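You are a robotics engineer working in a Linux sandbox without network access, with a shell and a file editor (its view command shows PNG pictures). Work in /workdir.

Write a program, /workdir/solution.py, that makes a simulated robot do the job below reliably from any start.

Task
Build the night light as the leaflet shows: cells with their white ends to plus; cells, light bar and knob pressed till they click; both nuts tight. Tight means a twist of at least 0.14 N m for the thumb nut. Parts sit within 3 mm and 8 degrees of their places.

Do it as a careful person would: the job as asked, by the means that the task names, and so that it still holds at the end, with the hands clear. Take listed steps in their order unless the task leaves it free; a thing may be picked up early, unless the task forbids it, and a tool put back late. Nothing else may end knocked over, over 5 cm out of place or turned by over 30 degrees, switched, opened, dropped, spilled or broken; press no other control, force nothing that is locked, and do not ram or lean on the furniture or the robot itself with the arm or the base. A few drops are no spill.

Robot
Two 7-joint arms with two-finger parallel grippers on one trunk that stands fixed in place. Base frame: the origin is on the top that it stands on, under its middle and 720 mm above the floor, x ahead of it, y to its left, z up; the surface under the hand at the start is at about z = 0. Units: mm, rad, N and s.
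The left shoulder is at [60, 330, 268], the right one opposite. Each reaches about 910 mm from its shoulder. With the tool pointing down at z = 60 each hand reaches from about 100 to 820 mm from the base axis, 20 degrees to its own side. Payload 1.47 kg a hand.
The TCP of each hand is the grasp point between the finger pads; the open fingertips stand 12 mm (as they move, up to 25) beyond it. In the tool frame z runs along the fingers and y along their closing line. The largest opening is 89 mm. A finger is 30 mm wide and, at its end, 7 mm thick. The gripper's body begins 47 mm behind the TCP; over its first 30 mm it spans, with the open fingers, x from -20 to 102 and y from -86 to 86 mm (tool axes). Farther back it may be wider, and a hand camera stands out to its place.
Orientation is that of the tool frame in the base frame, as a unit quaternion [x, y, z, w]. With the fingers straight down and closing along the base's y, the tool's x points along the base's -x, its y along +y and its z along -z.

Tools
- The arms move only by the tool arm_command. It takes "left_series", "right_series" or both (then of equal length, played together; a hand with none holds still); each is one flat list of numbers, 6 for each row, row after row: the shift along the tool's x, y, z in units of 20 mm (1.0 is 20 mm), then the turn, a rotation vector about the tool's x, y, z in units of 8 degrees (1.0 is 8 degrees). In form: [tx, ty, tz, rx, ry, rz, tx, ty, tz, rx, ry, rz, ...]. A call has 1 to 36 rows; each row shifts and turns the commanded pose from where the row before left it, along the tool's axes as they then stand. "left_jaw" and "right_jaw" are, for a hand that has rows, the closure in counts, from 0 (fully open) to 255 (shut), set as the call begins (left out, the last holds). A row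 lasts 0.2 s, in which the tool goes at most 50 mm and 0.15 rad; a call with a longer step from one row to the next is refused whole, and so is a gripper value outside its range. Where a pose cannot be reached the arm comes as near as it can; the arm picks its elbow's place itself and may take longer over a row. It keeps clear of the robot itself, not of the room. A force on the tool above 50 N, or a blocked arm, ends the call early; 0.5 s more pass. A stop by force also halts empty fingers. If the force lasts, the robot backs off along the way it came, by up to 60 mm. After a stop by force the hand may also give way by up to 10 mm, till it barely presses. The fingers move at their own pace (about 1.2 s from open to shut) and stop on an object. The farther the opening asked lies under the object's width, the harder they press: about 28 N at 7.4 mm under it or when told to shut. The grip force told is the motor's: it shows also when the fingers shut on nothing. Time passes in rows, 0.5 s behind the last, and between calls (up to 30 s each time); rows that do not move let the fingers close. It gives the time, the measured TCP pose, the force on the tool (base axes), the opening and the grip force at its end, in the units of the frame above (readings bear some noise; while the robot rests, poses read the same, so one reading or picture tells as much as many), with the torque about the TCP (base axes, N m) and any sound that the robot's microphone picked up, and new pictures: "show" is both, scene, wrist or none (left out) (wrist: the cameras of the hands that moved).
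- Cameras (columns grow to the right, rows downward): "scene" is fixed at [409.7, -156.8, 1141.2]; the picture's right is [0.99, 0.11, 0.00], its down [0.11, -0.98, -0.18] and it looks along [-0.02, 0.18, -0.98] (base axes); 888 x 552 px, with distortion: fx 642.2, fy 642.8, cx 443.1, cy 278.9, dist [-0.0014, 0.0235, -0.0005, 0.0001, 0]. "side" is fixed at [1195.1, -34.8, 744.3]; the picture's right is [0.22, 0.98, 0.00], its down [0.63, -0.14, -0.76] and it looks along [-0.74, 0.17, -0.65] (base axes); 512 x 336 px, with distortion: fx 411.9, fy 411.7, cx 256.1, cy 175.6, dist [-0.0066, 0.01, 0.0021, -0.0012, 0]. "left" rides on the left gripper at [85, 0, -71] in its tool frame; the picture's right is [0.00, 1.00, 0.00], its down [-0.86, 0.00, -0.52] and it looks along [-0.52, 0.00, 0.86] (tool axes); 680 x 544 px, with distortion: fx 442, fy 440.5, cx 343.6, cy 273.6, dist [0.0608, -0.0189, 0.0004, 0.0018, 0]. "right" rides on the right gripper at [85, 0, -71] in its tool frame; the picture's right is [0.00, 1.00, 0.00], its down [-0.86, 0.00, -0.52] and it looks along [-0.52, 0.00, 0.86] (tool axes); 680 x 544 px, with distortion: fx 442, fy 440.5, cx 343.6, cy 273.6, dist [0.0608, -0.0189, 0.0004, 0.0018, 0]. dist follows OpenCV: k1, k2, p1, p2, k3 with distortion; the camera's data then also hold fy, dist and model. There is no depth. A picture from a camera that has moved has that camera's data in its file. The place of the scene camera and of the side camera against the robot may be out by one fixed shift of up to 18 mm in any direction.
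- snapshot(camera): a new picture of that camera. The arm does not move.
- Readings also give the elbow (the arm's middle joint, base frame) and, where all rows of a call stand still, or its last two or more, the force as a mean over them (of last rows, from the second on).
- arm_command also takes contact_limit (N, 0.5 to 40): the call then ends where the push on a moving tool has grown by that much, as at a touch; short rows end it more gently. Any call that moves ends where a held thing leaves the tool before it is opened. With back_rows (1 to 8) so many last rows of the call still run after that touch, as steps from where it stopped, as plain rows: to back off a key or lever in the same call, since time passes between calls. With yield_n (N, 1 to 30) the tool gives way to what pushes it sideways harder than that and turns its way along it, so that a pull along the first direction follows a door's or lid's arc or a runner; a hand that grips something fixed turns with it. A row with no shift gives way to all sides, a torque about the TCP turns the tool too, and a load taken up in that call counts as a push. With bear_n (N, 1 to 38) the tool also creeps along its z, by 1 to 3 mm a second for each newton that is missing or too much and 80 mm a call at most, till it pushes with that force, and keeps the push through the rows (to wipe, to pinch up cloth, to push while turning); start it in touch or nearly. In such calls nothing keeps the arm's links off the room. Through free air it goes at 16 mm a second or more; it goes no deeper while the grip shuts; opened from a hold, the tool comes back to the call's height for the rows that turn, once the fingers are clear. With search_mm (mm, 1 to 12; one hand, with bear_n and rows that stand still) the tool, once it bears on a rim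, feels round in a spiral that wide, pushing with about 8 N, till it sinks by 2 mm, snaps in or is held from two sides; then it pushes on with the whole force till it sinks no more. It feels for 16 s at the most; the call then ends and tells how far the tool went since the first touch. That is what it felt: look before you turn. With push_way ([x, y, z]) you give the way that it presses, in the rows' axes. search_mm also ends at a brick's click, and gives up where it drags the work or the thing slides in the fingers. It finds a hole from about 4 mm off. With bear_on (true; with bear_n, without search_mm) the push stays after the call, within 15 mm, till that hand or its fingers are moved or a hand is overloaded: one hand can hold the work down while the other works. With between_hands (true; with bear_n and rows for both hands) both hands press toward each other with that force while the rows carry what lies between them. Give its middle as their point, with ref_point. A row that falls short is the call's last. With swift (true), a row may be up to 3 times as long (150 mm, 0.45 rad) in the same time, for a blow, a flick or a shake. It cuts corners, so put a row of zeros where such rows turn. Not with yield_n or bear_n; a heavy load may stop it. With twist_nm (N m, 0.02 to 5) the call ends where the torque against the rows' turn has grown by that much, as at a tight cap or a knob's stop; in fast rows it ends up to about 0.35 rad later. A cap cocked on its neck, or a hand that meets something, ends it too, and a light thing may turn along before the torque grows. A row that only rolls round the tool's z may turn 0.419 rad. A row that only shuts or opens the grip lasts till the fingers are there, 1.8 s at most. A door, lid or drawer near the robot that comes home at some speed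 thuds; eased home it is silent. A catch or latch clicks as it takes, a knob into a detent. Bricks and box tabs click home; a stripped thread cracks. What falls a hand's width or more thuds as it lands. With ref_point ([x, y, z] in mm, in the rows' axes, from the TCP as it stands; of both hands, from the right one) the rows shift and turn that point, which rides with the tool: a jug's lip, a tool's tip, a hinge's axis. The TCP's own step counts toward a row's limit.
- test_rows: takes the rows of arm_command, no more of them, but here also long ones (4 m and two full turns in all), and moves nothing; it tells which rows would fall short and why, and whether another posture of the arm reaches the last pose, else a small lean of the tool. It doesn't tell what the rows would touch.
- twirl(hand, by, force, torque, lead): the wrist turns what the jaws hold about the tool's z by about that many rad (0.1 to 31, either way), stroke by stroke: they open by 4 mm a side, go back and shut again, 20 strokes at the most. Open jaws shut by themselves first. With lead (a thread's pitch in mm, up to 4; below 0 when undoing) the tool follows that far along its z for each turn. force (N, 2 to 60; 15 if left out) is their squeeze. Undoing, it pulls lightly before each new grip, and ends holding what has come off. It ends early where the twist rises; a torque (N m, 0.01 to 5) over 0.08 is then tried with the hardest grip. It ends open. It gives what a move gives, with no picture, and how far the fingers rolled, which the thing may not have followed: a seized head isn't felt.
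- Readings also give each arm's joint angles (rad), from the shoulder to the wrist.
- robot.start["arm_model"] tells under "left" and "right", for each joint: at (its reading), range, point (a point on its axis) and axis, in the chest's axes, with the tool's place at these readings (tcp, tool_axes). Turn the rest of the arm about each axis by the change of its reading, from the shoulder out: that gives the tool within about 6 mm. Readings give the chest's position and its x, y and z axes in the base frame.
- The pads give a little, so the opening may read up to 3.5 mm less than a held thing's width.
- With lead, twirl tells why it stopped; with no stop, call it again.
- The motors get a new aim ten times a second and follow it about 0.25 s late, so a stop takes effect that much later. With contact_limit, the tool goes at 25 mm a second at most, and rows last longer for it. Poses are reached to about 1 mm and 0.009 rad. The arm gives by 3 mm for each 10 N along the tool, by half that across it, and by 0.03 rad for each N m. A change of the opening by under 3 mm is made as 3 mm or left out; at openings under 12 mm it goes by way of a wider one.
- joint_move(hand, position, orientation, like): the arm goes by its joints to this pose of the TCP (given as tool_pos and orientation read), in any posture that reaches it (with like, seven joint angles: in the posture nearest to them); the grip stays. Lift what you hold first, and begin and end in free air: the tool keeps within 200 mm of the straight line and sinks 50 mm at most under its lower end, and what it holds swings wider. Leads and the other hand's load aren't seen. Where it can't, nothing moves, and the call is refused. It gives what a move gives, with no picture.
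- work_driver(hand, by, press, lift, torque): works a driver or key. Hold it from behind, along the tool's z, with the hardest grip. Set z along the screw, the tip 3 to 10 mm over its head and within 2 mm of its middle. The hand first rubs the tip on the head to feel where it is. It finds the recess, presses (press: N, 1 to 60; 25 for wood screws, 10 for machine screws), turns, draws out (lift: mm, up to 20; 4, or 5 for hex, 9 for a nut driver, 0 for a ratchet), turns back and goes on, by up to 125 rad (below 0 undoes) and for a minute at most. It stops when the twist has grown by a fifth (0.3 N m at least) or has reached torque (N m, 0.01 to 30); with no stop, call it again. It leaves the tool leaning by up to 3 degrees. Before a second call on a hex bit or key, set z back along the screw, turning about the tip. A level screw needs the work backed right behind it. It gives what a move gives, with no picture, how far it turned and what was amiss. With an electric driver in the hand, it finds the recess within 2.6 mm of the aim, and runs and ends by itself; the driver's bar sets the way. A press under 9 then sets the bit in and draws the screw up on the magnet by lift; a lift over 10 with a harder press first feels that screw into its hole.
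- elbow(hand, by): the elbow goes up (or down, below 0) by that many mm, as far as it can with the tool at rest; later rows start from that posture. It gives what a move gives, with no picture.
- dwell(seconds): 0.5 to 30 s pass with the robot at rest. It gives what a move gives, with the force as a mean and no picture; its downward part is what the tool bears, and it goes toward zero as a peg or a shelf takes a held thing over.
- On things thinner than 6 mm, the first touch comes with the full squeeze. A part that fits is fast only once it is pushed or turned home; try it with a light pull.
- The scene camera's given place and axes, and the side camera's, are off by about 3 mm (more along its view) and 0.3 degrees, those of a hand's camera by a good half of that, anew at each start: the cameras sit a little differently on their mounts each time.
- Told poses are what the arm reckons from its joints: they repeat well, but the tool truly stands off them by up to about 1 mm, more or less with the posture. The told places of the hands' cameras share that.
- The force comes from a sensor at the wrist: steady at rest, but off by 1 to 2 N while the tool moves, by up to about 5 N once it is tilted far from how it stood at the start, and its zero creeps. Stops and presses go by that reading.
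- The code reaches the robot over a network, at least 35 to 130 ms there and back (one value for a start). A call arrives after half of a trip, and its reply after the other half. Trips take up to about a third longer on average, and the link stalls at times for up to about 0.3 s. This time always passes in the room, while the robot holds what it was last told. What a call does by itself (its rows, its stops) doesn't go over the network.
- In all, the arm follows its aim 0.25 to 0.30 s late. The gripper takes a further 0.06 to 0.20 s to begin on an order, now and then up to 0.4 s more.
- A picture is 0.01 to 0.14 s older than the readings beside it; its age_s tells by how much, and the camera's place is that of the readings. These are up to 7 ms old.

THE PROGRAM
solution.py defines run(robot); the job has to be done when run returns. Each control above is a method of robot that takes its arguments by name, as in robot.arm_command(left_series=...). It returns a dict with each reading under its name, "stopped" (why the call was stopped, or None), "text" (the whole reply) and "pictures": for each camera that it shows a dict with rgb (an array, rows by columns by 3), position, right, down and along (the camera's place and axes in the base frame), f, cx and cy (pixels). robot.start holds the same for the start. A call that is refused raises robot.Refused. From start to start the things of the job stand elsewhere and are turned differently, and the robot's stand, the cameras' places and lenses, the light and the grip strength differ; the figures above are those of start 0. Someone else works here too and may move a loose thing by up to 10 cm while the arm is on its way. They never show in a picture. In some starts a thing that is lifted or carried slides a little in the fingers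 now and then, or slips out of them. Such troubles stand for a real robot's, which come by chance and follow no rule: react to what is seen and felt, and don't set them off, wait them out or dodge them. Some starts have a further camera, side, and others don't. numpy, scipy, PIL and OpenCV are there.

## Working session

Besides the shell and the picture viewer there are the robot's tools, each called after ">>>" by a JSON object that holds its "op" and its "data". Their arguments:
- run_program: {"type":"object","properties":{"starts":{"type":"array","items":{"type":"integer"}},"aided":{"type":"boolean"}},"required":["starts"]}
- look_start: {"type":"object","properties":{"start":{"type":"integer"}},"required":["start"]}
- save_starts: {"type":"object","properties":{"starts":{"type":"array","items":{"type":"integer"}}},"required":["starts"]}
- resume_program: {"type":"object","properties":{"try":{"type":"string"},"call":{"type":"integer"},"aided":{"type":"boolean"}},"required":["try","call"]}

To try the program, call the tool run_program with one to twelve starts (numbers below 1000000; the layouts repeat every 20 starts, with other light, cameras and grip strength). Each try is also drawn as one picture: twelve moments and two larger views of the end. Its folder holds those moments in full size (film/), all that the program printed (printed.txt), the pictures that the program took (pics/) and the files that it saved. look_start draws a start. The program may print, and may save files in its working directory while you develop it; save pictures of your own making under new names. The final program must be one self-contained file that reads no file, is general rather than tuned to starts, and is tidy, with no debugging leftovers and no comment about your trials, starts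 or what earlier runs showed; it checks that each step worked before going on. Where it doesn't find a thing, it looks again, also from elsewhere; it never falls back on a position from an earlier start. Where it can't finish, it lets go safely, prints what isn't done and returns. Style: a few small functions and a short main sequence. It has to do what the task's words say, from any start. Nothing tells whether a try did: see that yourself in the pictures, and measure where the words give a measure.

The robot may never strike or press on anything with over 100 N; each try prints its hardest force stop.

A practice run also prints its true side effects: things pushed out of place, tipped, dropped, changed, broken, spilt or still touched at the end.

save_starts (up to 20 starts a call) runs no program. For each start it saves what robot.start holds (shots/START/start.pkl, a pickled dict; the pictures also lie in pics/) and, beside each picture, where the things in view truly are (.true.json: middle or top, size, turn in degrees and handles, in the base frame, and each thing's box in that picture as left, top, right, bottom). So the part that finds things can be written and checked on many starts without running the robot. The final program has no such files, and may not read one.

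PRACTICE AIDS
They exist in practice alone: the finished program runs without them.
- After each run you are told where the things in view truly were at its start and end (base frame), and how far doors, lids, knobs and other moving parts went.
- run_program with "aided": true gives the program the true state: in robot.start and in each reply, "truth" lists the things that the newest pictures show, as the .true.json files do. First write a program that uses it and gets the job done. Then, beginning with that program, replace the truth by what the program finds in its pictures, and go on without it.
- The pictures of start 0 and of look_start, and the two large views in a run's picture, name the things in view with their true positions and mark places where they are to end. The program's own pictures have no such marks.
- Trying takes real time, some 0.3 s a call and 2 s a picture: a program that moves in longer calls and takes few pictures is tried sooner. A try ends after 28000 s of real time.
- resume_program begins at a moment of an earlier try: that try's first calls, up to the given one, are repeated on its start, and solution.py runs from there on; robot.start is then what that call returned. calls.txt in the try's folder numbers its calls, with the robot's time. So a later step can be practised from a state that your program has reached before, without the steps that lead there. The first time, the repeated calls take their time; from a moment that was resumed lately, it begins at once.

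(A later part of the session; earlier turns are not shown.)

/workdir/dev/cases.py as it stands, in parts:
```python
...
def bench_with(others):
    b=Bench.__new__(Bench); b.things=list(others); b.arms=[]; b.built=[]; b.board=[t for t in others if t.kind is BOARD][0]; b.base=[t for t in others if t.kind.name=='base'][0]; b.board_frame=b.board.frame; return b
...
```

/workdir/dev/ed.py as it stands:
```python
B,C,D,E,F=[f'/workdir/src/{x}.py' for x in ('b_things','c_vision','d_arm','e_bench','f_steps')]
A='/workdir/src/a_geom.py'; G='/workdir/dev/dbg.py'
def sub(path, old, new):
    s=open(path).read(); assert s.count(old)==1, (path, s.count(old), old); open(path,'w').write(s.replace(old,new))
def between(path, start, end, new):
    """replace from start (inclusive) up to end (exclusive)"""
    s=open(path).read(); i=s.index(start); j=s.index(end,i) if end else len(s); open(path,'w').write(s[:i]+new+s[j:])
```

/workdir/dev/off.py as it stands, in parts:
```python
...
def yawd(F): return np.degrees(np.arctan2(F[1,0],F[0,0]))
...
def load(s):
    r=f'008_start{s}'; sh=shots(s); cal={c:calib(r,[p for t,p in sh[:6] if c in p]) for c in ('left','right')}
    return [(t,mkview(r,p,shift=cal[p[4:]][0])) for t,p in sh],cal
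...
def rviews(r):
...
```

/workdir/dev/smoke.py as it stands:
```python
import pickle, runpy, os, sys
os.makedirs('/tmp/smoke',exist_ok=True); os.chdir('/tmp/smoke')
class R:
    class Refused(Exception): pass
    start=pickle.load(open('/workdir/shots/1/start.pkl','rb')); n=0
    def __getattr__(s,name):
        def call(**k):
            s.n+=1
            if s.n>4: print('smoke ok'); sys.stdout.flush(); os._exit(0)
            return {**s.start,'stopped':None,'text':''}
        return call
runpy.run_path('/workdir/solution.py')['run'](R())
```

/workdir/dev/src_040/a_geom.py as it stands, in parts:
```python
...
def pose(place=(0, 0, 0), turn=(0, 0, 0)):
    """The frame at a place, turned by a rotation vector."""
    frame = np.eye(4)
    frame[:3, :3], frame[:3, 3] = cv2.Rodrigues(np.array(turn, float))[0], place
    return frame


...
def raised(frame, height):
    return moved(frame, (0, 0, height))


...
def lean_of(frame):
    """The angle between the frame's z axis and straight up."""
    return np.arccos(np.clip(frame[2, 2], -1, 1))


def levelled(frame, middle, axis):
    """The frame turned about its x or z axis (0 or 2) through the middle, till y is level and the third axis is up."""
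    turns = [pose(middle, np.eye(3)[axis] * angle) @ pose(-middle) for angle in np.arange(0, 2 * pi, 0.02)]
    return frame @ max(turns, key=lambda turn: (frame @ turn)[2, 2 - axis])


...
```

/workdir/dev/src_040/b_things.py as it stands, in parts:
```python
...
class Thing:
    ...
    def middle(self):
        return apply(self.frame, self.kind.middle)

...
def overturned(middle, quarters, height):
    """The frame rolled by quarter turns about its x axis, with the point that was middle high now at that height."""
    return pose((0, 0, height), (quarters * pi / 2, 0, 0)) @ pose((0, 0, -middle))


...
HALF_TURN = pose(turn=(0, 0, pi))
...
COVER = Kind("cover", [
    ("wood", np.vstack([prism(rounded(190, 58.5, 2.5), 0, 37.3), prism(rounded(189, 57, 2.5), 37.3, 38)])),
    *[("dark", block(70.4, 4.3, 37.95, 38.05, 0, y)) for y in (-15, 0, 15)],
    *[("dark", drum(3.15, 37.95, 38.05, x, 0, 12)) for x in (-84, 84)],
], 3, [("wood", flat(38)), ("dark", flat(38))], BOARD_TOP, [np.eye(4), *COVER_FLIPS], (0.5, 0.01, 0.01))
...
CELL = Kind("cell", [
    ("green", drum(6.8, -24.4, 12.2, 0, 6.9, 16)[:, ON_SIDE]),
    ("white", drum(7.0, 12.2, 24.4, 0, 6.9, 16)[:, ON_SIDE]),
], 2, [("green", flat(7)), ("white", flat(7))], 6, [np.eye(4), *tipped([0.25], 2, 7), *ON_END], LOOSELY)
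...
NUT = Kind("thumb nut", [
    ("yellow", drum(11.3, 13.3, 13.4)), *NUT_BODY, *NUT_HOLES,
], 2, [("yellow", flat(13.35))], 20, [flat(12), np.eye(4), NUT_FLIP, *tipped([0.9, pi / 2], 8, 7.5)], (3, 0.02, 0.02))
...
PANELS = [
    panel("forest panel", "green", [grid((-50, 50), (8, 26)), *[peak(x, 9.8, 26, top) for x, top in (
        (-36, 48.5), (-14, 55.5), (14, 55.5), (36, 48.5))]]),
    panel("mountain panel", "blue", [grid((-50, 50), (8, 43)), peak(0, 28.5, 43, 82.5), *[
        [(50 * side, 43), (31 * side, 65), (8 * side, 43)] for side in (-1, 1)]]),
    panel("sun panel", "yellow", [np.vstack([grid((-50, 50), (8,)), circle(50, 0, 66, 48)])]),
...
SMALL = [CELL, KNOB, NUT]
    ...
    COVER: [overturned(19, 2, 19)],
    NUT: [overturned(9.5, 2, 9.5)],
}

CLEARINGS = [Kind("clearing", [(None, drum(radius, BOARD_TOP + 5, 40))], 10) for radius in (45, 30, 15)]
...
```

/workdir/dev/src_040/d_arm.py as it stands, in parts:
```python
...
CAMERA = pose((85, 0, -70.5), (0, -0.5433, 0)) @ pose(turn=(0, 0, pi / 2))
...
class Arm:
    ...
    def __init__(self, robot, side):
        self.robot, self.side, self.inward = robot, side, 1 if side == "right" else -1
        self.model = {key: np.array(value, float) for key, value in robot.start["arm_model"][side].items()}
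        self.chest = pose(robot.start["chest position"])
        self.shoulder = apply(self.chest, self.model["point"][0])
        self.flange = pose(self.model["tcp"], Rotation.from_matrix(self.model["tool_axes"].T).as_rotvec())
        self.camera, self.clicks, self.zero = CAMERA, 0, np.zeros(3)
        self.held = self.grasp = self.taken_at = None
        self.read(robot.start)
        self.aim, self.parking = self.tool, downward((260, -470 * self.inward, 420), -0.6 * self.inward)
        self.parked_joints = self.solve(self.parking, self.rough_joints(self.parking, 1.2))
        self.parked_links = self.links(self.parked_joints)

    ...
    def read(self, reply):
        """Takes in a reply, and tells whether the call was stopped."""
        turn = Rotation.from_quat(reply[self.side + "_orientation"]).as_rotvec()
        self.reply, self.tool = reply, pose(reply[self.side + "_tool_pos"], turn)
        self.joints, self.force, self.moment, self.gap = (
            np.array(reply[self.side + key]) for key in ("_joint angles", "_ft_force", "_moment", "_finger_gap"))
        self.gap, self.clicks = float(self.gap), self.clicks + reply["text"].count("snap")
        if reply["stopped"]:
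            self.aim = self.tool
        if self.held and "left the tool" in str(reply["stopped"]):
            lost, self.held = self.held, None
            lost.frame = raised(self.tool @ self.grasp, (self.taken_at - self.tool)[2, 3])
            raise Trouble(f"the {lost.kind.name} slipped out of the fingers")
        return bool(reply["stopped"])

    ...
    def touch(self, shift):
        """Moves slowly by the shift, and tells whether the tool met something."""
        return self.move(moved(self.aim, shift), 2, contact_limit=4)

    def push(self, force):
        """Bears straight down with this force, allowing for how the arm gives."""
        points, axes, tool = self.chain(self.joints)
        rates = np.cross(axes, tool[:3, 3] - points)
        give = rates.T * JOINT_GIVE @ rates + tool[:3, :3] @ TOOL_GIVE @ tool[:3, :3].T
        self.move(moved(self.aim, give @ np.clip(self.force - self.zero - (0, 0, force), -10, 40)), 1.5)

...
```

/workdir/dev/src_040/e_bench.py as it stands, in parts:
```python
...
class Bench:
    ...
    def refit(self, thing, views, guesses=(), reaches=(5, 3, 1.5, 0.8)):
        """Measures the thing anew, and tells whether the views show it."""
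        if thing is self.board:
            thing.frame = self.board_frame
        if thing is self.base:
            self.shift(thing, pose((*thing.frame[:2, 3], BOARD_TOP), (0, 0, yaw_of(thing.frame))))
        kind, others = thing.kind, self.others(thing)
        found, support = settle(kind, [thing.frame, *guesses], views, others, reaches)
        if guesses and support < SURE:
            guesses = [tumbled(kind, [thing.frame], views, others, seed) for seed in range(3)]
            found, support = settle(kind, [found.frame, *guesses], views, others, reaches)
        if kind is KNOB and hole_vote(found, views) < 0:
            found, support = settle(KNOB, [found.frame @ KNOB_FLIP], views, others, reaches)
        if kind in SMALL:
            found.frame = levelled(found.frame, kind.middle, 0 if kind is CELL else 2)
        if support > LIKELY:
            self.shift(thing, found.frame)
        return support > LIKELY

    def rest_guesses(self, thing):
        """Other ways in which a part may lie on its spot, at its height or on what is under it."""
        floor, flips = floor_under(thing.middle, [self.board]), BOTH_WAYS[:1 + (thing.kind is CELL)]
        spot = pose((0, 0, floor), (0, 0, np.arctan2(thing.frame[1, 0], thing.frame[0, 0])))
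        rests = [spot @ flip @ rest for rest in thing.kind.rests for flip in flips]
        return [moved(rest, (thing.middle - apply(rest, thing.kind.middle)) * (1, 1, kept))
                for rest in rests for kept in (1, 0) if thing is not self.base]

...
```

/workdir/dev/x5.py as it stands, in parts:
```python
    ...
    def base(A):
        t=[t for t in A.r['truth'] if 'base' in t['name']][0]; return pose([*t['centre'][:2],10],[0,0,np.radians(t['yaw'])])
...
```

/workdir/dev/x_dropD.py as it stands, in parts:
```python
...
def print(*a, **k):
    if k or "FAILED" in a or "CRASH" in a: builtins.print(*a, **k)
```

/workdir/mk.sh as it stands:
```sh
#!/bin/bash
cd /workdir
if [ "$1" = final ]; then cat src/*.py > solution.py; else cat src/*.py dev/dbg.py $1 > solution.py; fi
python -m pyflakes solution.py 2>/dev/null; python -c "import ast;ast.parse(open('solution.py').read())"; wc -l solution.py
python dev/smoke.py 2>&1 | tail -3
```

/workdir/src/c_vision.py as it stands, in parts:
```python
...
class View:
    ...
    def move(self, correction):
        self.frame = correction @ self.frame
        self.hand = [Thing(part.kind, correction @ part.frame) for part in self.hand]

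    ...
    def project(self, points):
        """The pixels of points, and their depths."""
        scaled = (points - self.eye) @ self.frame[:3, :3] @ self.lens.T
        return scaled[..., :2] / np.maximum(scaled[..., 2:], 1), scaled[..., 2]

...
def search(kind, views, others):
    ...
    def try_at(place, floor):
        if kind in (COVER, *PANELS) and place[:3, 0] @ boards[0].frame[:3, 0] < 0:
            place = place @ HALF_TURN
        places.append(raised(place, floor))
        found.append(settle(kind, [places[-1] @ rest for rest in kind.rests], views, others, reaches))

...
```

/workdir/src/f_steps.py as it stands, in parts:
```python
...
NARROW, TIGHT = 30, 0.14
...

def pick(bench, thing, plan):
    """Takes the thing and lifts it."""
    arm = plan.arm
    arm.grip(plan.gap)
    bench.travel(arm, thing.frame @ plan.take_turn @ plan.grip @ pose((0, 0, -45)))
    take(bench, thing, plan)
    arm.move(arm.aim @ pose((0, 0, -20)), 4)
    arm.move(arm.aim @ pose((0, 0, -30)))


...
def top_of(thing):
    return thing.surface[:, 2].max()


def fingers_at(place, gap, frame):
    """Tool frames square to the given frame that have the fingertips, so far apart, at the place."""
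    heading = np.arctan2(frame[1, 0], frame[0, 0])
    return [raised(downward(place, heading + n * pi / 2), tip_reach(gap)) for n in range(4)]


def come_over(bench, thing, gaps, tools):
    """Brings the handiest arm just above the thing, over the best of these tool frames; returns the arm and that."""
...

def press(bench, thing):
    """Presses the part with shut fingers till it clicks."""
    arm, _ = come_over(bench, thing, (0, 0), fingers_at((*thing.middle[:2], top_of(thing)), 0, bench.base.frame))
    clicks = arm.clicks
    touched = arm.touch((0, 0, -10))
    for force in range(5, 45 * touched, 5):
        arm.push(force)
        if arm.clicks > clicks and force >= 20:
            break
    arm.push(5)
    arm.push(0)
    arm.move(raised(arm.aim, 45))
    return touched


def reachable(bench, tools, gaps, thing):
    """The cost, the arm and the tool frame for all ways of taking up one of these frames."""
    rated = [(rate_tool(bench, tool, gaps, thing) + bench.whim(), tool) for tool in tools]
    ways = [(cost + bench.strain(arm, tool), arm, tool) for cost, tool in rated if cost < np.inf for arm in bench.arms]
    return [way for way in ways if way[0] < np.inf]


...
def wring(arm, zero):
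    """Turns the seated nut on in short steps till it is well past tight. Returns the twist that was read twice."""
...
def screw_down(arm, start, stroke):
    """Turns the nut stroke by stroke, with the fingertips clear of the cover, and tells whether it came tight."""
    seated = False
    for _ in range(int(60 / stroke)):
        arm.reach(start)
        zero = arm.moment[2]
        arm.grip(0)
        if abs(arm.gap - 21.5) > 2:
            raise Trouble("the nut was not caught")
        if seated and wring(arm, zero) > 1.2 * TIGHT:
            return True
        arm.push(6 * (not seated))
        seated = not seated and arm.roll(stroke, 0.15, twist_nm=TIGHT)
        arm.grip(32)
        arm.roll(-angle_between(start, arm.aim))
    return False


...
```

```bash
cd /workdir; PYTHONPATH=dev python - <<'EOF'
from ed import *
sub(B, '''    NUT: [overturned(9.5, 2, 9.5)],
}''', '''    NUT: [overturned(9.5, 2, 9.5)],
    **{kind: [pose(turn=(lean, 0, 0)) for lean in (-0.08, 0.08)] for kind in PANELS},
}''')
sub(E, '''        if kind in SMALL:
            found.frame = levelled(found.frame, kind.middle, 0 if kind is CELL else 2)
''', '''        if kind in SMALL:
            found.frame = levelled(found.frame, kind.middle, 0 if kind is CELL else 2)
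        if kind in (COVER, *PANELS) and found.frame[:3, 0] @ self.board.frame[:3, 0] < 0:
            found.frame = found.frame @ HALF_TURN
''')
sub(C, '''        if kind in (COVER, *PANELS) and place[:3, 0] @ boards[0].frame[:3, 0] < 0:
            place = place @ HALF_TURN
''', '')
EOF
cd dev; cat > e8.py <<'EOF'
from cases import *
from multiprocessing import Pool
def one(r):
    V=rviews(r); out=[]
    for i in range(5,len(V)):
        a,b=V[i-1],V[i]
        if b.call-a.call>4 or a.d['held'] or b.d['held'] or min(a.d['gap'],b.d['gap'])<80 or not b.d['truth']: continue
        for t in b.d['truth']:
            k=[k for k in PANELS if k.name==t['name']]; c=np.array(t['centre'],float)
            if k and all(norm(v.project(c)[0]-(343,273))*v.project(c)[1]/v.focus<12 and v.project(c)[1]<260+k[0].radius for v in (a,b)):
                T=b.things; p=[o for o in T if o.kind is k[0]][0]; B=bench_with(T)
                ok=B.refit(p,[a,b],B.rest_guesses(p))
                out.append(f"{r[-3:]} #{b.call} {k[0].name[:3]} {ok} d {np.round(p.middle-c,1)} yaw {yawd(p.frame):.0f}/{t['yaw']:.0f} lean {np.degrees(lean_of(p.frame)):.1f}/{t['tilt']}")
    return out
with Pool(4) as P:
    for o in P.map(one,[f'047_start{s}' for s in (419,413,401,416)]): print('\n'.join(o))
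EOF
time python e8.py; nproc
```

```text
419 #391 for False d [ 1.1  0.7 -0.3] yaw 90/90 lean 1.2/0
419 #391 mou False d [ 0.5 -0.6  1.4] yaw 90/90 lean 0.2/0
419 #391 sun False d [-0.7 -0.2  1.2] yaw 90/90 lean 1.8/0
419 #759 for True d [ 0.7  0.1 -0.1] yaw 90/90 lean 0.7/0
419 #791 for True d [ 0.6 -0.4  0.5] yaw 91/90 lean 0.1/0
419 #795 mou True d [1.2 0.3 1.2] yaw 90/90 lean 0.2/0
419 #823 mou True d [ 0.8 -0.4  0.7] yaw 90/90 lean 0.8/0
419 #827 sun True d [1.2 0.2 0.5] yaw 90/90 lean 0.5/0
419 #860 sun True d [ 1.  -0.5  0. ] yaw 91/91 lean 5.4/5
419 #873 sun True d [ 0.4 -0.9 -0.4] yaw 91/91 lean 5.1/5
419 #920 sun True d [ 1.5 -0.2 -0.1] yaw 91/-89 lean 0.4/0
413 #785 for True d [-0.2  0.7 -0.2] yaw 45/45 lean 0.6/0
413 #815 for True d [ 0.1  0.6 -0. ] yaw 44/45 lean 0.2/0
413 #819 mou True d [-0.2  0.8 -0.7] yaw 45/45 lean 0.6/0
413 #849 mou True d [0.1 0.3 1. ] yaw 45/45 lean 0.1/0
413 #853 sun True d [-0.3 -0.3  0.5] yaw 45/45 lean 0.2/0
413 #887 sun True d [ 0.7  0.6 -0.1] yaw 44/44 lean 0.1/0
401 #692 for True d [ 0.  -0.3 -0.2] yaw 90/90 lean 0.6/0
401 #720 for True d [ 0.5 -0.2  0.1] yaw 90/90 lean 0.1/0
401 #724 mou True d [-0.   0.2 -0.2] yaw 90/90 lean 0.2/0
401 #758 mou True d [ 0.4 -0.6  1.1] yaw 90/89 lean 0.6/0
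401 #762 sun True d [-0.3 -0.   0.2] yaw 90/90 lean 0.2/0
401 #791 sun True d [ 0.4 -0.4 -0.3] yaw 90/90 lean 0.5/0
416 #755 for True d [ 0.1 -2.  -0.2] yaw 45/45 lean 0.5/0
416 #785 for True d [-0.6 -0.8  0.5] yaw 44/45 lean 0.0/0
416 #789 mou True d [-0.  -0.9 -0.5] yaw 45/45 lean 0.6/0
416 #816 mou True d [-0.1 -0.6  0.5] yaw 44/44 lean 0.5/0
416 #820 sun True d [ 0.1 -0.9  0.2] yaw 45/45 lean 0.2/0
416 #849 sun True d [-0.2 -0.7 -0.4] yaw 44/45 lean 0.2/0
2
real	0m13.941s
user	0m21.332s
sys	0m1.084s
```

```bash
cd /workdir; for d in runs/047_start*; do echo -n "${d: -3}: "; awk '/snap/{n+=gsub(/snap/,"snap")} /=== DONE/{printf "%s%s=%d ", $5,$6,n; n=0}' $d/log.txt; echo; done; grep -h "heard" runs/047_start*/log.txt | sed 's/.*heard/heard/' | sed 's/[0-9.]\+/N/g' | sort | uniq -c | sort -rn | head; grep -B8 -A3 snap runs/047_start401/log.txt | cut -c1-150 | head -70
```

```text
401: cell(6=1 cell(3=1 lightbar=1 cover(3=0 thumbnut=0 thumbnut=0 thumbnut=0 knob(4=1 forestpanel=0 mountainpanel=0 sunpanel=0 
405: cell(4=1 cell(5=1 lightbar=1 cover=0 thumbnut=0 thumbnut=0 thumbnut=0 knob(11=1 forestpanel=0 mountainpanel=0 sunpanel=0 
407: cell(4=1 cell(5=1 lightbar=1 cover(3=0 thumbnut=0 thumbnut=0 thumbnut=0 knob(7=1 forestpanel=0 mountainpanel=0 sunpanel=0 
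409: cell(7=1 cell(4=1 lightbar=1 cover(4=0 thumbnut=0 thumbnut=0 thumbnut=0 knob(6=1 forestpanel=0 mountainpanel=0 sunpanel=0 
411: cell(6=1 cell(6=1 lightbar=1 cover(3=0 thumbnut=0 thumbnut=0 thumbnut=0 knob(4=1 forestpanel=0 mountainpanel=0 sunpanel=0 
413: cell(6=1 cell(6=1 lightbar=1 cover(3=0 thumbnut=0 thumbnut=0 thumbnut=0 knob(5=1 forestpanel=0 mountainpanel=0 sunpanel=0 
414: cell(11=1 cell(4=1 lightbar=1 cover(3=0 thumbnut=0 thumbnut=0 thumbnut=0 knob(61=1 forestpanel=0 mountainpanel=0 sunpanel=0 
415: cell(6=1 cell(5=1 lightbar=1 cover(3=0 thumbnut=0 thumbnut=0 thumbnut=0 knob(10=1 forestpanel=0 mountainpanel=0 sunpanel=0 
416: cell(5=1 cell(3=1 lightbar=1 cover=0 thumbnut=0 thumbnut=0 thumbnut=0 knob(4=1 forestpanel=0 mountainpanel=0 sunpanel=0 
417: cell(6=1 cell(4=1 lightbar=1 cover(3=0 thumbnut=0 thumbnut=0 thumbnut=0 knob(4=1 forestpanel=0 mountainpanel=0 sunpanel=0 
418: cell(8=1 cell(4=1 lightbar=1 cover=0 thumbnut=0 thumbnut=0 thumbnut=0 knob(11=1 forestpanel=0 mountainpanel=0 sunpanel=0 
419: cell(3=1 cell(4=1 lightbar=1 cover(3=0 thumbnut=0 thumbnut=0 thumbnut=0 knob(12=1 forestpanel=0 mountainpanel=0 sunpanel=0 
     48 heard: snap
#54 120s   refit cell n2 0.92 [502.3 128.9 36.4] yaw 89.4 lean 0.9 | d [0.3 -0.1 0.4] yaw 90 tilt 1
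#54 120s seat? cell 5.7 miss [0.5 -0.4 5.7]
#56 125s    go r [502 129 103] q [0.8 0.7 0.0 1.4 -0.0 1.0 -0.8] links 45
#59 129s    reach err [0.3 -0.3 0.6] r [502.6 128.6 73.5] gap 0.0 F [0.0 0.0 0.0] Mz -0.01
#60 131s     >> stopped in row 6 (right hand): the force on the tool changed by as much as was asked; the commanded pose now lies on the row's line, a
#60 131s    touch True r [502.1 128.8 67.3] gap 0.0 F [0.0 0.1 0.1] Mz -0.01
#61 132s    push 5 r [502.2 129.0 67.1] gap 0.0 F [-0.4 -0.2 4.1] Mz -0.02
#62 134s    push 10 r [502.3 128.6 66.5] gap 0.0 F [-0.1 0.6 7.9] Mz -0.03
#63 135s     >> heard: snap
#63 135s    push 15 r [500.6 128.7 62.0] gap 0.0 F [1.2 1.8 8.7] Mz 0.01
#64 137s    push 20 r [500.6 128.7 61.8] gap 0.0 F [-0.5 -1.0 17.3] Mz 0.01
#65 139s    push 5 r [500.7 128.6 62.0] gap 0.0 F [1.2 2.4 5.8] Mz 0.01
--
#104 198s   refit base n2 0.74 [519.7 99.4 38.8] yaw 89.8 lean 0.0 | d [-0.3 -0.6 -0.2] yaw 90 tilt 0
#104 198s   refit cell n2 0.90 [502.4 69.6 36.2] yaw 89.8 lean 3.9 | d [0.4 -0.4 0.2] yaw 90 tilt 18
#104 198s seat? cell 5.3 miss [0.7 -0.3 5.3]
#106 201s    go r [502 70 103] q [0.8 0.6 -0.0 1.6 0.0 0.9 0.7] links 45
#110 206s    reach err [0.3 0.3 -0.6] r [502.7 69.9 72.4] gap 0.0 F [0.0 0.0 0.0] Mz -0.02
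#111 208s     >> stopped in row 6 (right hand): the force on the tool changed by as much as was asked; the commanded pose now lies on the row's line, 
#111 208s    touch True r [502.6 69.9 66.9] gap 0.0 F [0.1 -0.2 0.2] Mz -0.02
#112 209s    push 5 r [502.4 69.5 66.9] gap 0.0 F [-0.2 0.2 4.5] Mz -0.01
#113 210s     >> heard: snap
#113 210s    push 10 r [501.9 69.2 63.3] gap 0.0 F [0.7 0.9 4.5] Mz -0.01
#114 212s    push 15 r [501.4 69.1 62.2] gap 0.0 F [0.1 0.6 11.9] Mz -0.01
#115 214s    push 20 r [501.4 69.0 62.1] gap 0.0 F [-0.1 0.0 18.5] Mz 0.0
--
#153 280s    go r [501 99 109] q [0.8 0.6 0.0 1.5 0.0 1.0 0.8] links 45
#154 282s    reach err [-0.2 -0.3 -0.7] r [501.3 98.5 78.5] gap 0.0 F [0.0 0.0 0.0] Mz -0.01
#155 284s     >> stopped in row 7 (right hand): the force on the tool changed by as much as was asked; the commanded pose now lies on the row's line, 
#155 284s    touch True r [502.3 99.0 72.7] gap 0.0 F [-0.3 -0.1 0.8] Mz -0.02
#156 285s    push 5 r [502.5 99.2 72.6] gap 0.0 F [-0.7 -0.4 4.4] Mz -0.02
#157 287s    push 10 r [502.4 98.9 72.5] gap 0.0 F [-0.5 0.2 8.8] Mz -0.03
#158 288s    push 15 r [502.2 99.0 72.4] gap 0.0 F [0.5 0.0 14.8] Mz -0.02
#159 290s    push 20 r [502.2 98.9 72.4] gap 0.0 F [-0.1 -0.2 18.5] Mz -0.01
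#160 291s     >> heard: snap
#160 291s    push 25 r [501.8 99.0 71.3] gap 0.0 F [-1.8 -2.0 24.7] Mz -0.02
#161 294s    push 5 r [501.9 99.2 71.4] gap 0.0 F [1.4 0.7 7.1] Mz -0.02
#162 296s    push 0 r [501.7 98.9 71.5] gap 0.0 F [0.8 1.2 2.3] Mz -0.01
--
#603 1035s    go l [549 99 100] q [0.5 0.4 -0.0 1.9 0.0 0.8 0.4] links 45
#604 1037s    reach err [-0.4 0.1 -0.2] l [548.9 99.1 69.5] gap 0.0 F [0.0 0.0 0.0] Mz 0.01
#605 1039s     >> stopped in row 6 (left hand): the force on the tool changed by as much as was asked; the commanded pose now lies on the row's line, 
#605 1039s    touch True l [549.8 98.9 64.7] gap 0.0 F [-0.5 0.4 0.9] Mz 0.02
#606 1040s    push 5 l [549.5 99.3 64.6] gap 0.0 F [-0.4 0.1 5.1] Mz 0.02
#607 1042s    push 10 l [549.4 99.1 64.4] gap 0.0 F [-0.3 0.5 9.1] Mz 0.01
#608 1043s    push 15 l [549.3 99.1 64.3] gap 0.0 F [-0.5 0.5 14.5] Mz 0.02
#609 1044s    push 20 l [549.1 99.2 64.3] gap 0.0 F [-0.5 0.1 18.3] Mz 0.01
#610 1046s     >> heard: snap
#610 1046s    push 25 l [549.1 99.4 63.3] gap 0.0 F [0.6 -1.2 21.9] Mz 0.02
#611 1048s    push 5 l [549.4 99.3 63.5] gap 0.0 F [1.3 -0.4 8.1] Mz 0.01
#612 1050s    push 0 l [549.3 99.3 63.6] gap 0.0 F [-0.6 0.3 2.4] Mz 0.01
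```

```bash
cd /workdir; cat src/a_geom.py; sed -n 272,292p src/f_steps.py
```

```text
"""Builds the night light kit: cells, light bar, cover, thumb nuts, knob and the three panels.

Every thing is a set of coloured convex solids. The hand cameras find it by its colours and fit its edges; grasps and
paths are chosen clear of all solids; each part is measured again in the fingers before it is put in its place.
Frames are 4x4 matrices in the robot's base frame; units are mm, rad and N.
"""
from collections import namedtuple
from functools import lru_cache
from itertools import product
from operator import itemgetter

import cv2
import numpy as np
from numpy import pi
from numpy.linalg import inv, norm
from scipy.ndimage import binary_dilation, distance_transform_edt
from scipy.spatial import ConvexHull
from scipy.spatial.distance import cdist
from scipy.spatial.transform import Rotation


# ---------------------------------------------------------------------------------------------------------- geometry

first, second = itemgetter(0), itemgetter(1)


def pose(place=(0, 0, 0), turn=(0, 0, 0)):
    """The frame at a place, turned by a rotation vector."""
    frame = np.eye(4)
    frame[:3, :3], frame[:3, 3] = cv2.Rodrigues(np.array(turn, float))[0], place
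    return frame


def turn_of(frame):
    return Rotation.from_matrix(frame[:3, :3]).as_rotvec()


def angle_between(one, other):
    return norm(turn_of(inv(one) @ other))


def apply(frame, points):
    return np.asarray(points, float) @ frame[:3, :3].T + frame[:3, 3]


def moved(frame, shift=(0, 0, 0), turn=(0, 0, 0)):
    """The frame shifted, and turned about its own origin, in the base's axes."""
    return pose(frame[:3, 3] + shift, turn) @ pose(-frame[:3, 3]) @ frame


def raised(frame, height):
    return moved(frame, (0, 0, height))


def downward(place, yaw, tilt=0.0):
    """A tool frame with the fingers down and the camera on the side that yaw points to; tilt raises the camera."""
    return pose(place, (0, 0, yaw)) @ pose(turn=(pi, 0, 0)) @ pose(turn=(0, tilt, 0))


def yaw_of(frame):
    """The heading of the frame's x axis, for an upright frame and for a downward one."""
    return np.arctan2(-frame[0, 1] * np.sign(frame[2, 2]), frame[1, 1] * np.sign(frame[2, 2]))


def lean_of(frame):
    """The angle between the frame's z axis and straight up."""
    return np.arccos(np.clip(frame[2, 2], -1, 1))


def levelled(frame, middle, axis):
    """The frame turned about its x or z axis (0 or 2) through the middle, till y is level and the third axis is up."""
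    turns = [pose(middle, np.eye(3)[axis] * angle) @ pose(-middle) for angle in np.arange(0, 2 * pi, 0.02)]
    return frame @ max(turns, key=lambda turn: (frame @ turn)[2, 2 - axis])


def grid(*axes):
    return np.stack(np.meshgrid(*axes, indexing="ij"), -1).reshape(-1, len(axes))


def prism(outline, low, high):
    return np.array([(x, y, z) for x, y in outline for z in (low, high)], float)


def block(length, width, low, high, x=0, y=0):
    return prism(grid((-0.5, 0.5), (-0.5, 0.5)) * (length, width) + (x, y), low, high)


def circle(radius, x=0, y=0, sides=20):
    angles = np.arange(sides) * 2 * pi / sides
    return np.column_stack([x + radius * np.cos(angles), y + radius * np.sin(angles)])


def drum(radius, low, high, x=0, y=0, sides=20):
    return prism(circle(radius, x, y, sides), low, high)


def rounded(length, width, radius):
    corners = grid((-1, 1), (-1, 1)) * (length / 2 - radius, width / 2 - radius)
    return np.vstack([circle(radius, x, y, 8) for x, y in corners])


def sheet(outline, back=-2, front=2):
    """A flat upright piece whose outline is given in x and z."""
    return prism(outline, back, front)[:, [0, 2, 1]]
    bench.travel(giver, giving)
    part.frame, taker = giver.tool @ giver.grasp, plan.arm
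    try:
        taker.grip(plan.gap)
        bench.follow(taker, part.frame @ plan.grip @ pose((0, 0, -45)))
        take(bench, part, plan)
        taker.taken_at, bench.out = target @ plan.grip, taker
        release(giver)
    finally:
        idle = bench.partner(bench.out)
        bench.follow(idle, idle.parking)


def refit_held(arm, view, grasp):
    """Measures how the part sits in the fingers, which took it with this grasp. A tall one may have slid far down."""
    kind, tool = view.hand.pop().kind, view.hand[0].frame
    along, pitch = (0.15, 0.004) if kind in (NUT, KNOB, *PANELS) else (3, 0.03)
    belief = stiffness((along, 0.4, 2), (0.1 if kind is BAR else 0.005, pitch, 0.004), tool)
    guesses = [tool @ pose((0, 0, slide)) @ grasp for slide in range(0, 36 if kind in (COVER, *PANELS) else 1, 5)]
    frame, support = max((fit(kind, guess, belief, [view], [], (4, 2.5, 1.5, 0.8)) for guess in guesses), key=second)
    if support > FAINT:
```

```bash
cd /workdir; for d in runs/0[23][0-9]_start* runs/04*_start*; do [ -f $d/log.txt ] && awk -v d=$d '/snap/{n+=gsub(/snap/,"snap")} /=== DONE/{if($5=="cell"||$5=="light"||$5=="knob"){print (n==0? "ZERO " d " " $5 : "ok" n)}; n=0}' $d/log.txt; done | sort | uniq -c; for d in runs/0[34]*_start*; do [ -f $d/log.txt ] && awk '/heard: snap/{getline; if($3=="push")print $4}' $d/log.txt; done | sort -n | uniq -c
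```

```text
    345 ok1
     22 10
    106 15
     52 20
     44 25
     33 30
```

```bash
cd /workdir; PYTHONPATH=dev python - <<'EOF'
from ed import *
sub(D, 'self.camera, self.clicks, self.zero = CAMERA, 0, np.zeros(3)', 'self.camera, self.heard_click, self.zero = CAMERA, False, np.zeros(3)')
sub(D, 'self.gap, self.clicks = float(self.gap), self.clicks + reply["text"].count("snap")', 'self.gap, self.heard_click = float(self.gap), self.heard_click or "snap" in reply["text"]')
between(F, 'def press(bench, thing):', 'def reachable(', '''def press(bench, thing):
    """Presses the part with shut fingers, and tells whether it has clicked."""
    def has_clicked():
        return any(arm.heard_click for arm in bench.arms)

    arm, _ = come_over(bench, thing, (0, 0), fingers_at((*thing.middle[:2], top_of(thing)), 0, bench.base.frame))
    for force in range(5, 45, 5) if arm.touch((0, 0, -10)) else ():
        arm.push(force)
        if has_clicked() and force >= 20:
            break
    arm.push(5)
    arm.push(0)
    arm.move(raised(arm.aim, 45))
    return has_clicked()


''')
sub(F, '''        if seated and wring(arm, zero) > 1.2 * TIGHT:
            return True
''', '''        twist = wring(arm, zero) if seated else 0
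        if twist > 1.2 * TIGHT:
            print(f"thumb nut tightened with {twist:.2f} N m")
            return True
''')
sub(F, '''    pick(bench, thing, plan)
    if plan is passing:
''', '''    pick(bench, thing, plan)
    for arm in bench.arms:
        arm.heard_click = False
    if plan is passing:
''')
EOF
grep -n "clicks\|def reachable\|def press" src/*.py; sed -n '/^def press/,/^def plan_tight/p' src/f_steps.py; ls -d runs/*start0 runs/*start[0-9]*[02468]0 runs/*start[2468]0 2>/dev/null; cat start0/pics/000_scene.true.json 2>/dev/null | head -5; ls shots
```

```text
src/f_steps.py:430:def press(bench, thing):
src/f_steps.py:446:def reachable(bench, tools, gaps, thing):
def press(bench, thing):
    """Presses the part with shut fingers, and tells whether it has clicked."""
    def has_clicked():
        return any(arm.heard_click for arm in bench.arms)

    arm, _ = come_over(bench, thing, (0, 0), fingers_at((*thing.middle[:2], top_of(thing)), 0, bench.base.frame))
    for force in range(5, 45, 5) if arm.touch((0, 0, -10)) else ():
        arm.push(force)
        if has_clicked() and force >= 20:
            break
    arm.push(5)
    arm.push(0)
    arm.move(raised(arm.aim, 45))
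    return has_clicked()


def reachable(bench, tools, gaps, thing):
    """The cost, the arm and the tool frame for all ways of taking up one of these frames."""
    rated = [(rate_tool(bench, tool, gaps, thing) + bench.whim(), tool) for tool in tools]
    ways = [(cost + bench.strain(arm, tool), arm, tool) for cost, tool in rated if cost < np.inf for arm in bench.arms]
    return [way for way in ways if way[0] < np.inf]


def plan_tightening(bench, nut):
runs/022_start160
runs/033_start200
runs/034_start220
0
1
10
11
12
13
14
15
154
16
17
18
19
2
20
21
22
23
24
25
26
27
28
29
3
30
31
32
33
34
35
36
37
38
39
4
5
6
7
8
9
```

View /workdir/start0/pics/000_scene.png

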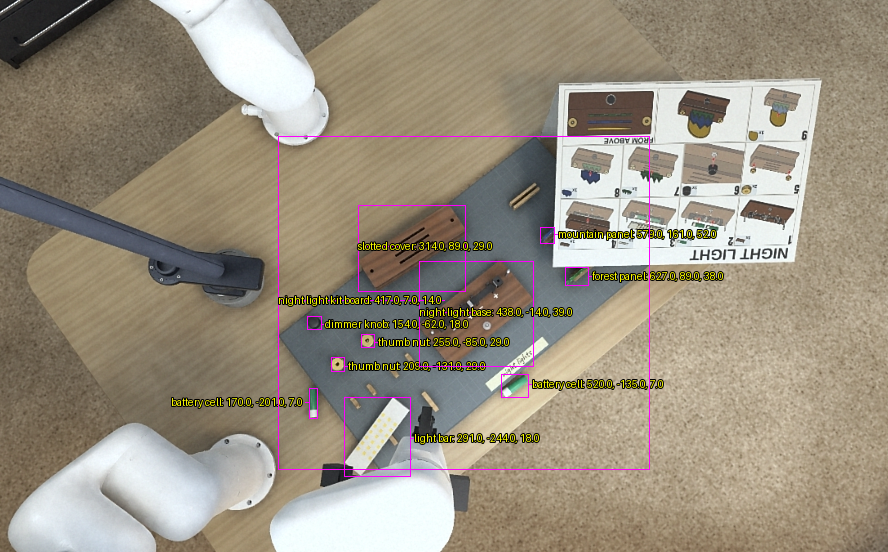

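View /workdir/start0/pics/000_side.png

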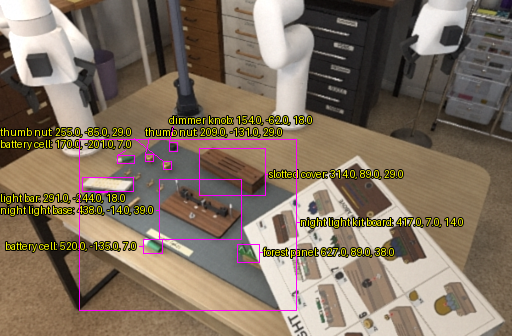

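```bash
cd /workdir; python - <<'EOF'
import json,glob
for s in (0,20):
    seen={}
    for f in glob.glob(f'shots/{s}/pics/*.true.json'):
        for t in json.load(open(f))['things']:
            if 'panel' in t['name'] or 'leaflet' in t['name']: seen[t['name']]={k:v for k,v in t.items() if k not in('name','box')}
    print(s); [print('  ',k,v) for k,v in seen.items()]
for r in ('022_start160','033_start200','034_start220'):
    import pickle
    try: V=pickle.load(open(f'runs/{r}/views.pkl','rb'))
    except Exception as e: print(r,e); continue
    seen={}
    for v in V:
        for t in v['truth'] or []:
            if 'panel' in t['name'] or 'leaflet' in t['name']: seen[t['name']]=(t['centre'],t['yaw'],t['tilt'])
    print(r,len(V),seen); print(open(f'runs/{r}/printed.txt').read()[:400])
EOF
ls runs/034_start220/pics | head -40
```

```text
0
   forest panel {'centre': [627.0, 89.0, 38.0], 'size': [100.0, 4.0, 56.0], 'yaw': 46.0, 'tilt': 1, 'foot_top_z': [10.0, 66.0]}
   mountain panel {'centre': [579.0, 161.0, 52.0], 'size': [100.0, 4.0, 83.0], 'yaw': 45.0, 'tilt': 0, 'foot_top_z': [10.0, 94.0]}
   sun panel {'centre': [641.0, 285.0, 8.0], 'size': [100.0, 4.0, 116.0], 'yaw': 71.0, 'tilt': 90, 'foot_top_z': [0.0, 16.0]}
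20
   forest panel {'centre': [627.0, 89.0, 38.0], 'size': [100.0, 4.0, 56.0], 'yaw': 46.0, 'tilt': 1, 'foot_top_z': [10.0, 66.0]}
   mountain panel {'centre': [579.0, 161.0, 52.0], 'size': [100.0, 4.0, 83.0], 'yaw': 45.0, 'tilt': 0, 'foot_top_z': [10.0, 94.0]}
   sun panel {'centre': [641.0, 285.0, 8.0], 'size': [100.0, 4.0, 116.0], 'yaw': 71.0, 'tilt': 90, 'foot_top_z': [0.0, 16.0]}
022_start160 [Errno 2] No such file or directory: 'runs/022_start160/views.pkl'
033_start200 [Errno 2] No such file or directory: 'runs/033_start200/views.pkl'
034_start220 12 {}
the leaflet is not standing and may be lying on parts that do not show; not done: cell, cell, light bar, cover, thumb nut, thumb nut, knob, forest panel, mountain panel, sun panel

000_left.json
000_left.png
000_right.json
000_right.png
000_scene.json
000_scene.png
000_side.json
000_side.png
007_right.json
007_right.png
009_right.json
009_right.png
015_left.json
015_left.png
018_left.json
018_left.png
023_right.json
023_right.png
026_right.json
026_right.png
031_left.json
031_left.png
033_left.json
033_left.png
038_right.json
038_right.png
041_right.json
041_right.png
046_left.json
046_left.png
048_left.json
048_left.png
```

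View /workdir/runs/034_start220/film.png

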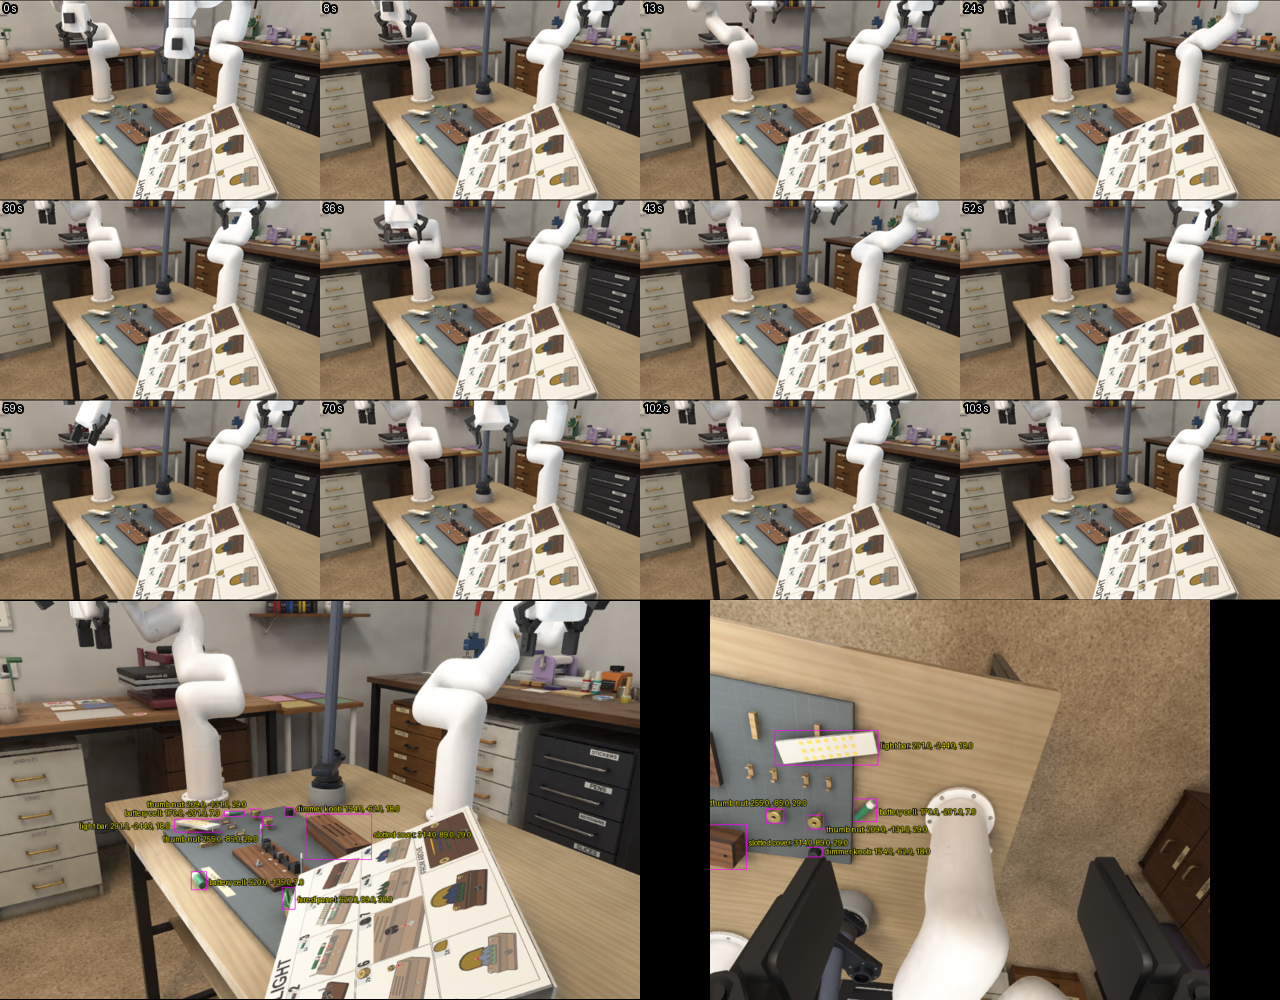

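```bash
cd /workdir; ./mk.sh final; awk 'length>120' solution.py; grep -n -i "truth\|open(\|pickle\|debug\|TODO\|start [0-9]" solution.py; grep -n "print(" solution.py; python - <<'EOF'
import ast,re
src=open('/workdir/solution.py').read(); t=ast.parse(src)
names=[n.name for n in ast.walk(t) if isinstance(n,(ast.FunctionDef,ast.ClassDef))]+[x.id for n in t.body if isinstance(n,ast.Assign) for tg in n.targets for x in ast.walk(tg) if isinstance(x,ast.Name)]
print('unused:',[n for n in names if len(re.findall(r'\b'+n+r'\b',src))<2])
EOF
cp solution.py dev/final_048.py
```

```text
1758 solution.py
smoke ok
1618:            print(f"thumb nut tightened with {twist:.2f} N m")
1736:            print(trouble)
1753:        print(f"{trouble}; not done:", ", ".join(kind.name for kind, _ in dict.fromkeys(to_do)))
1758:        print(trouble)
unused: ['run']
```

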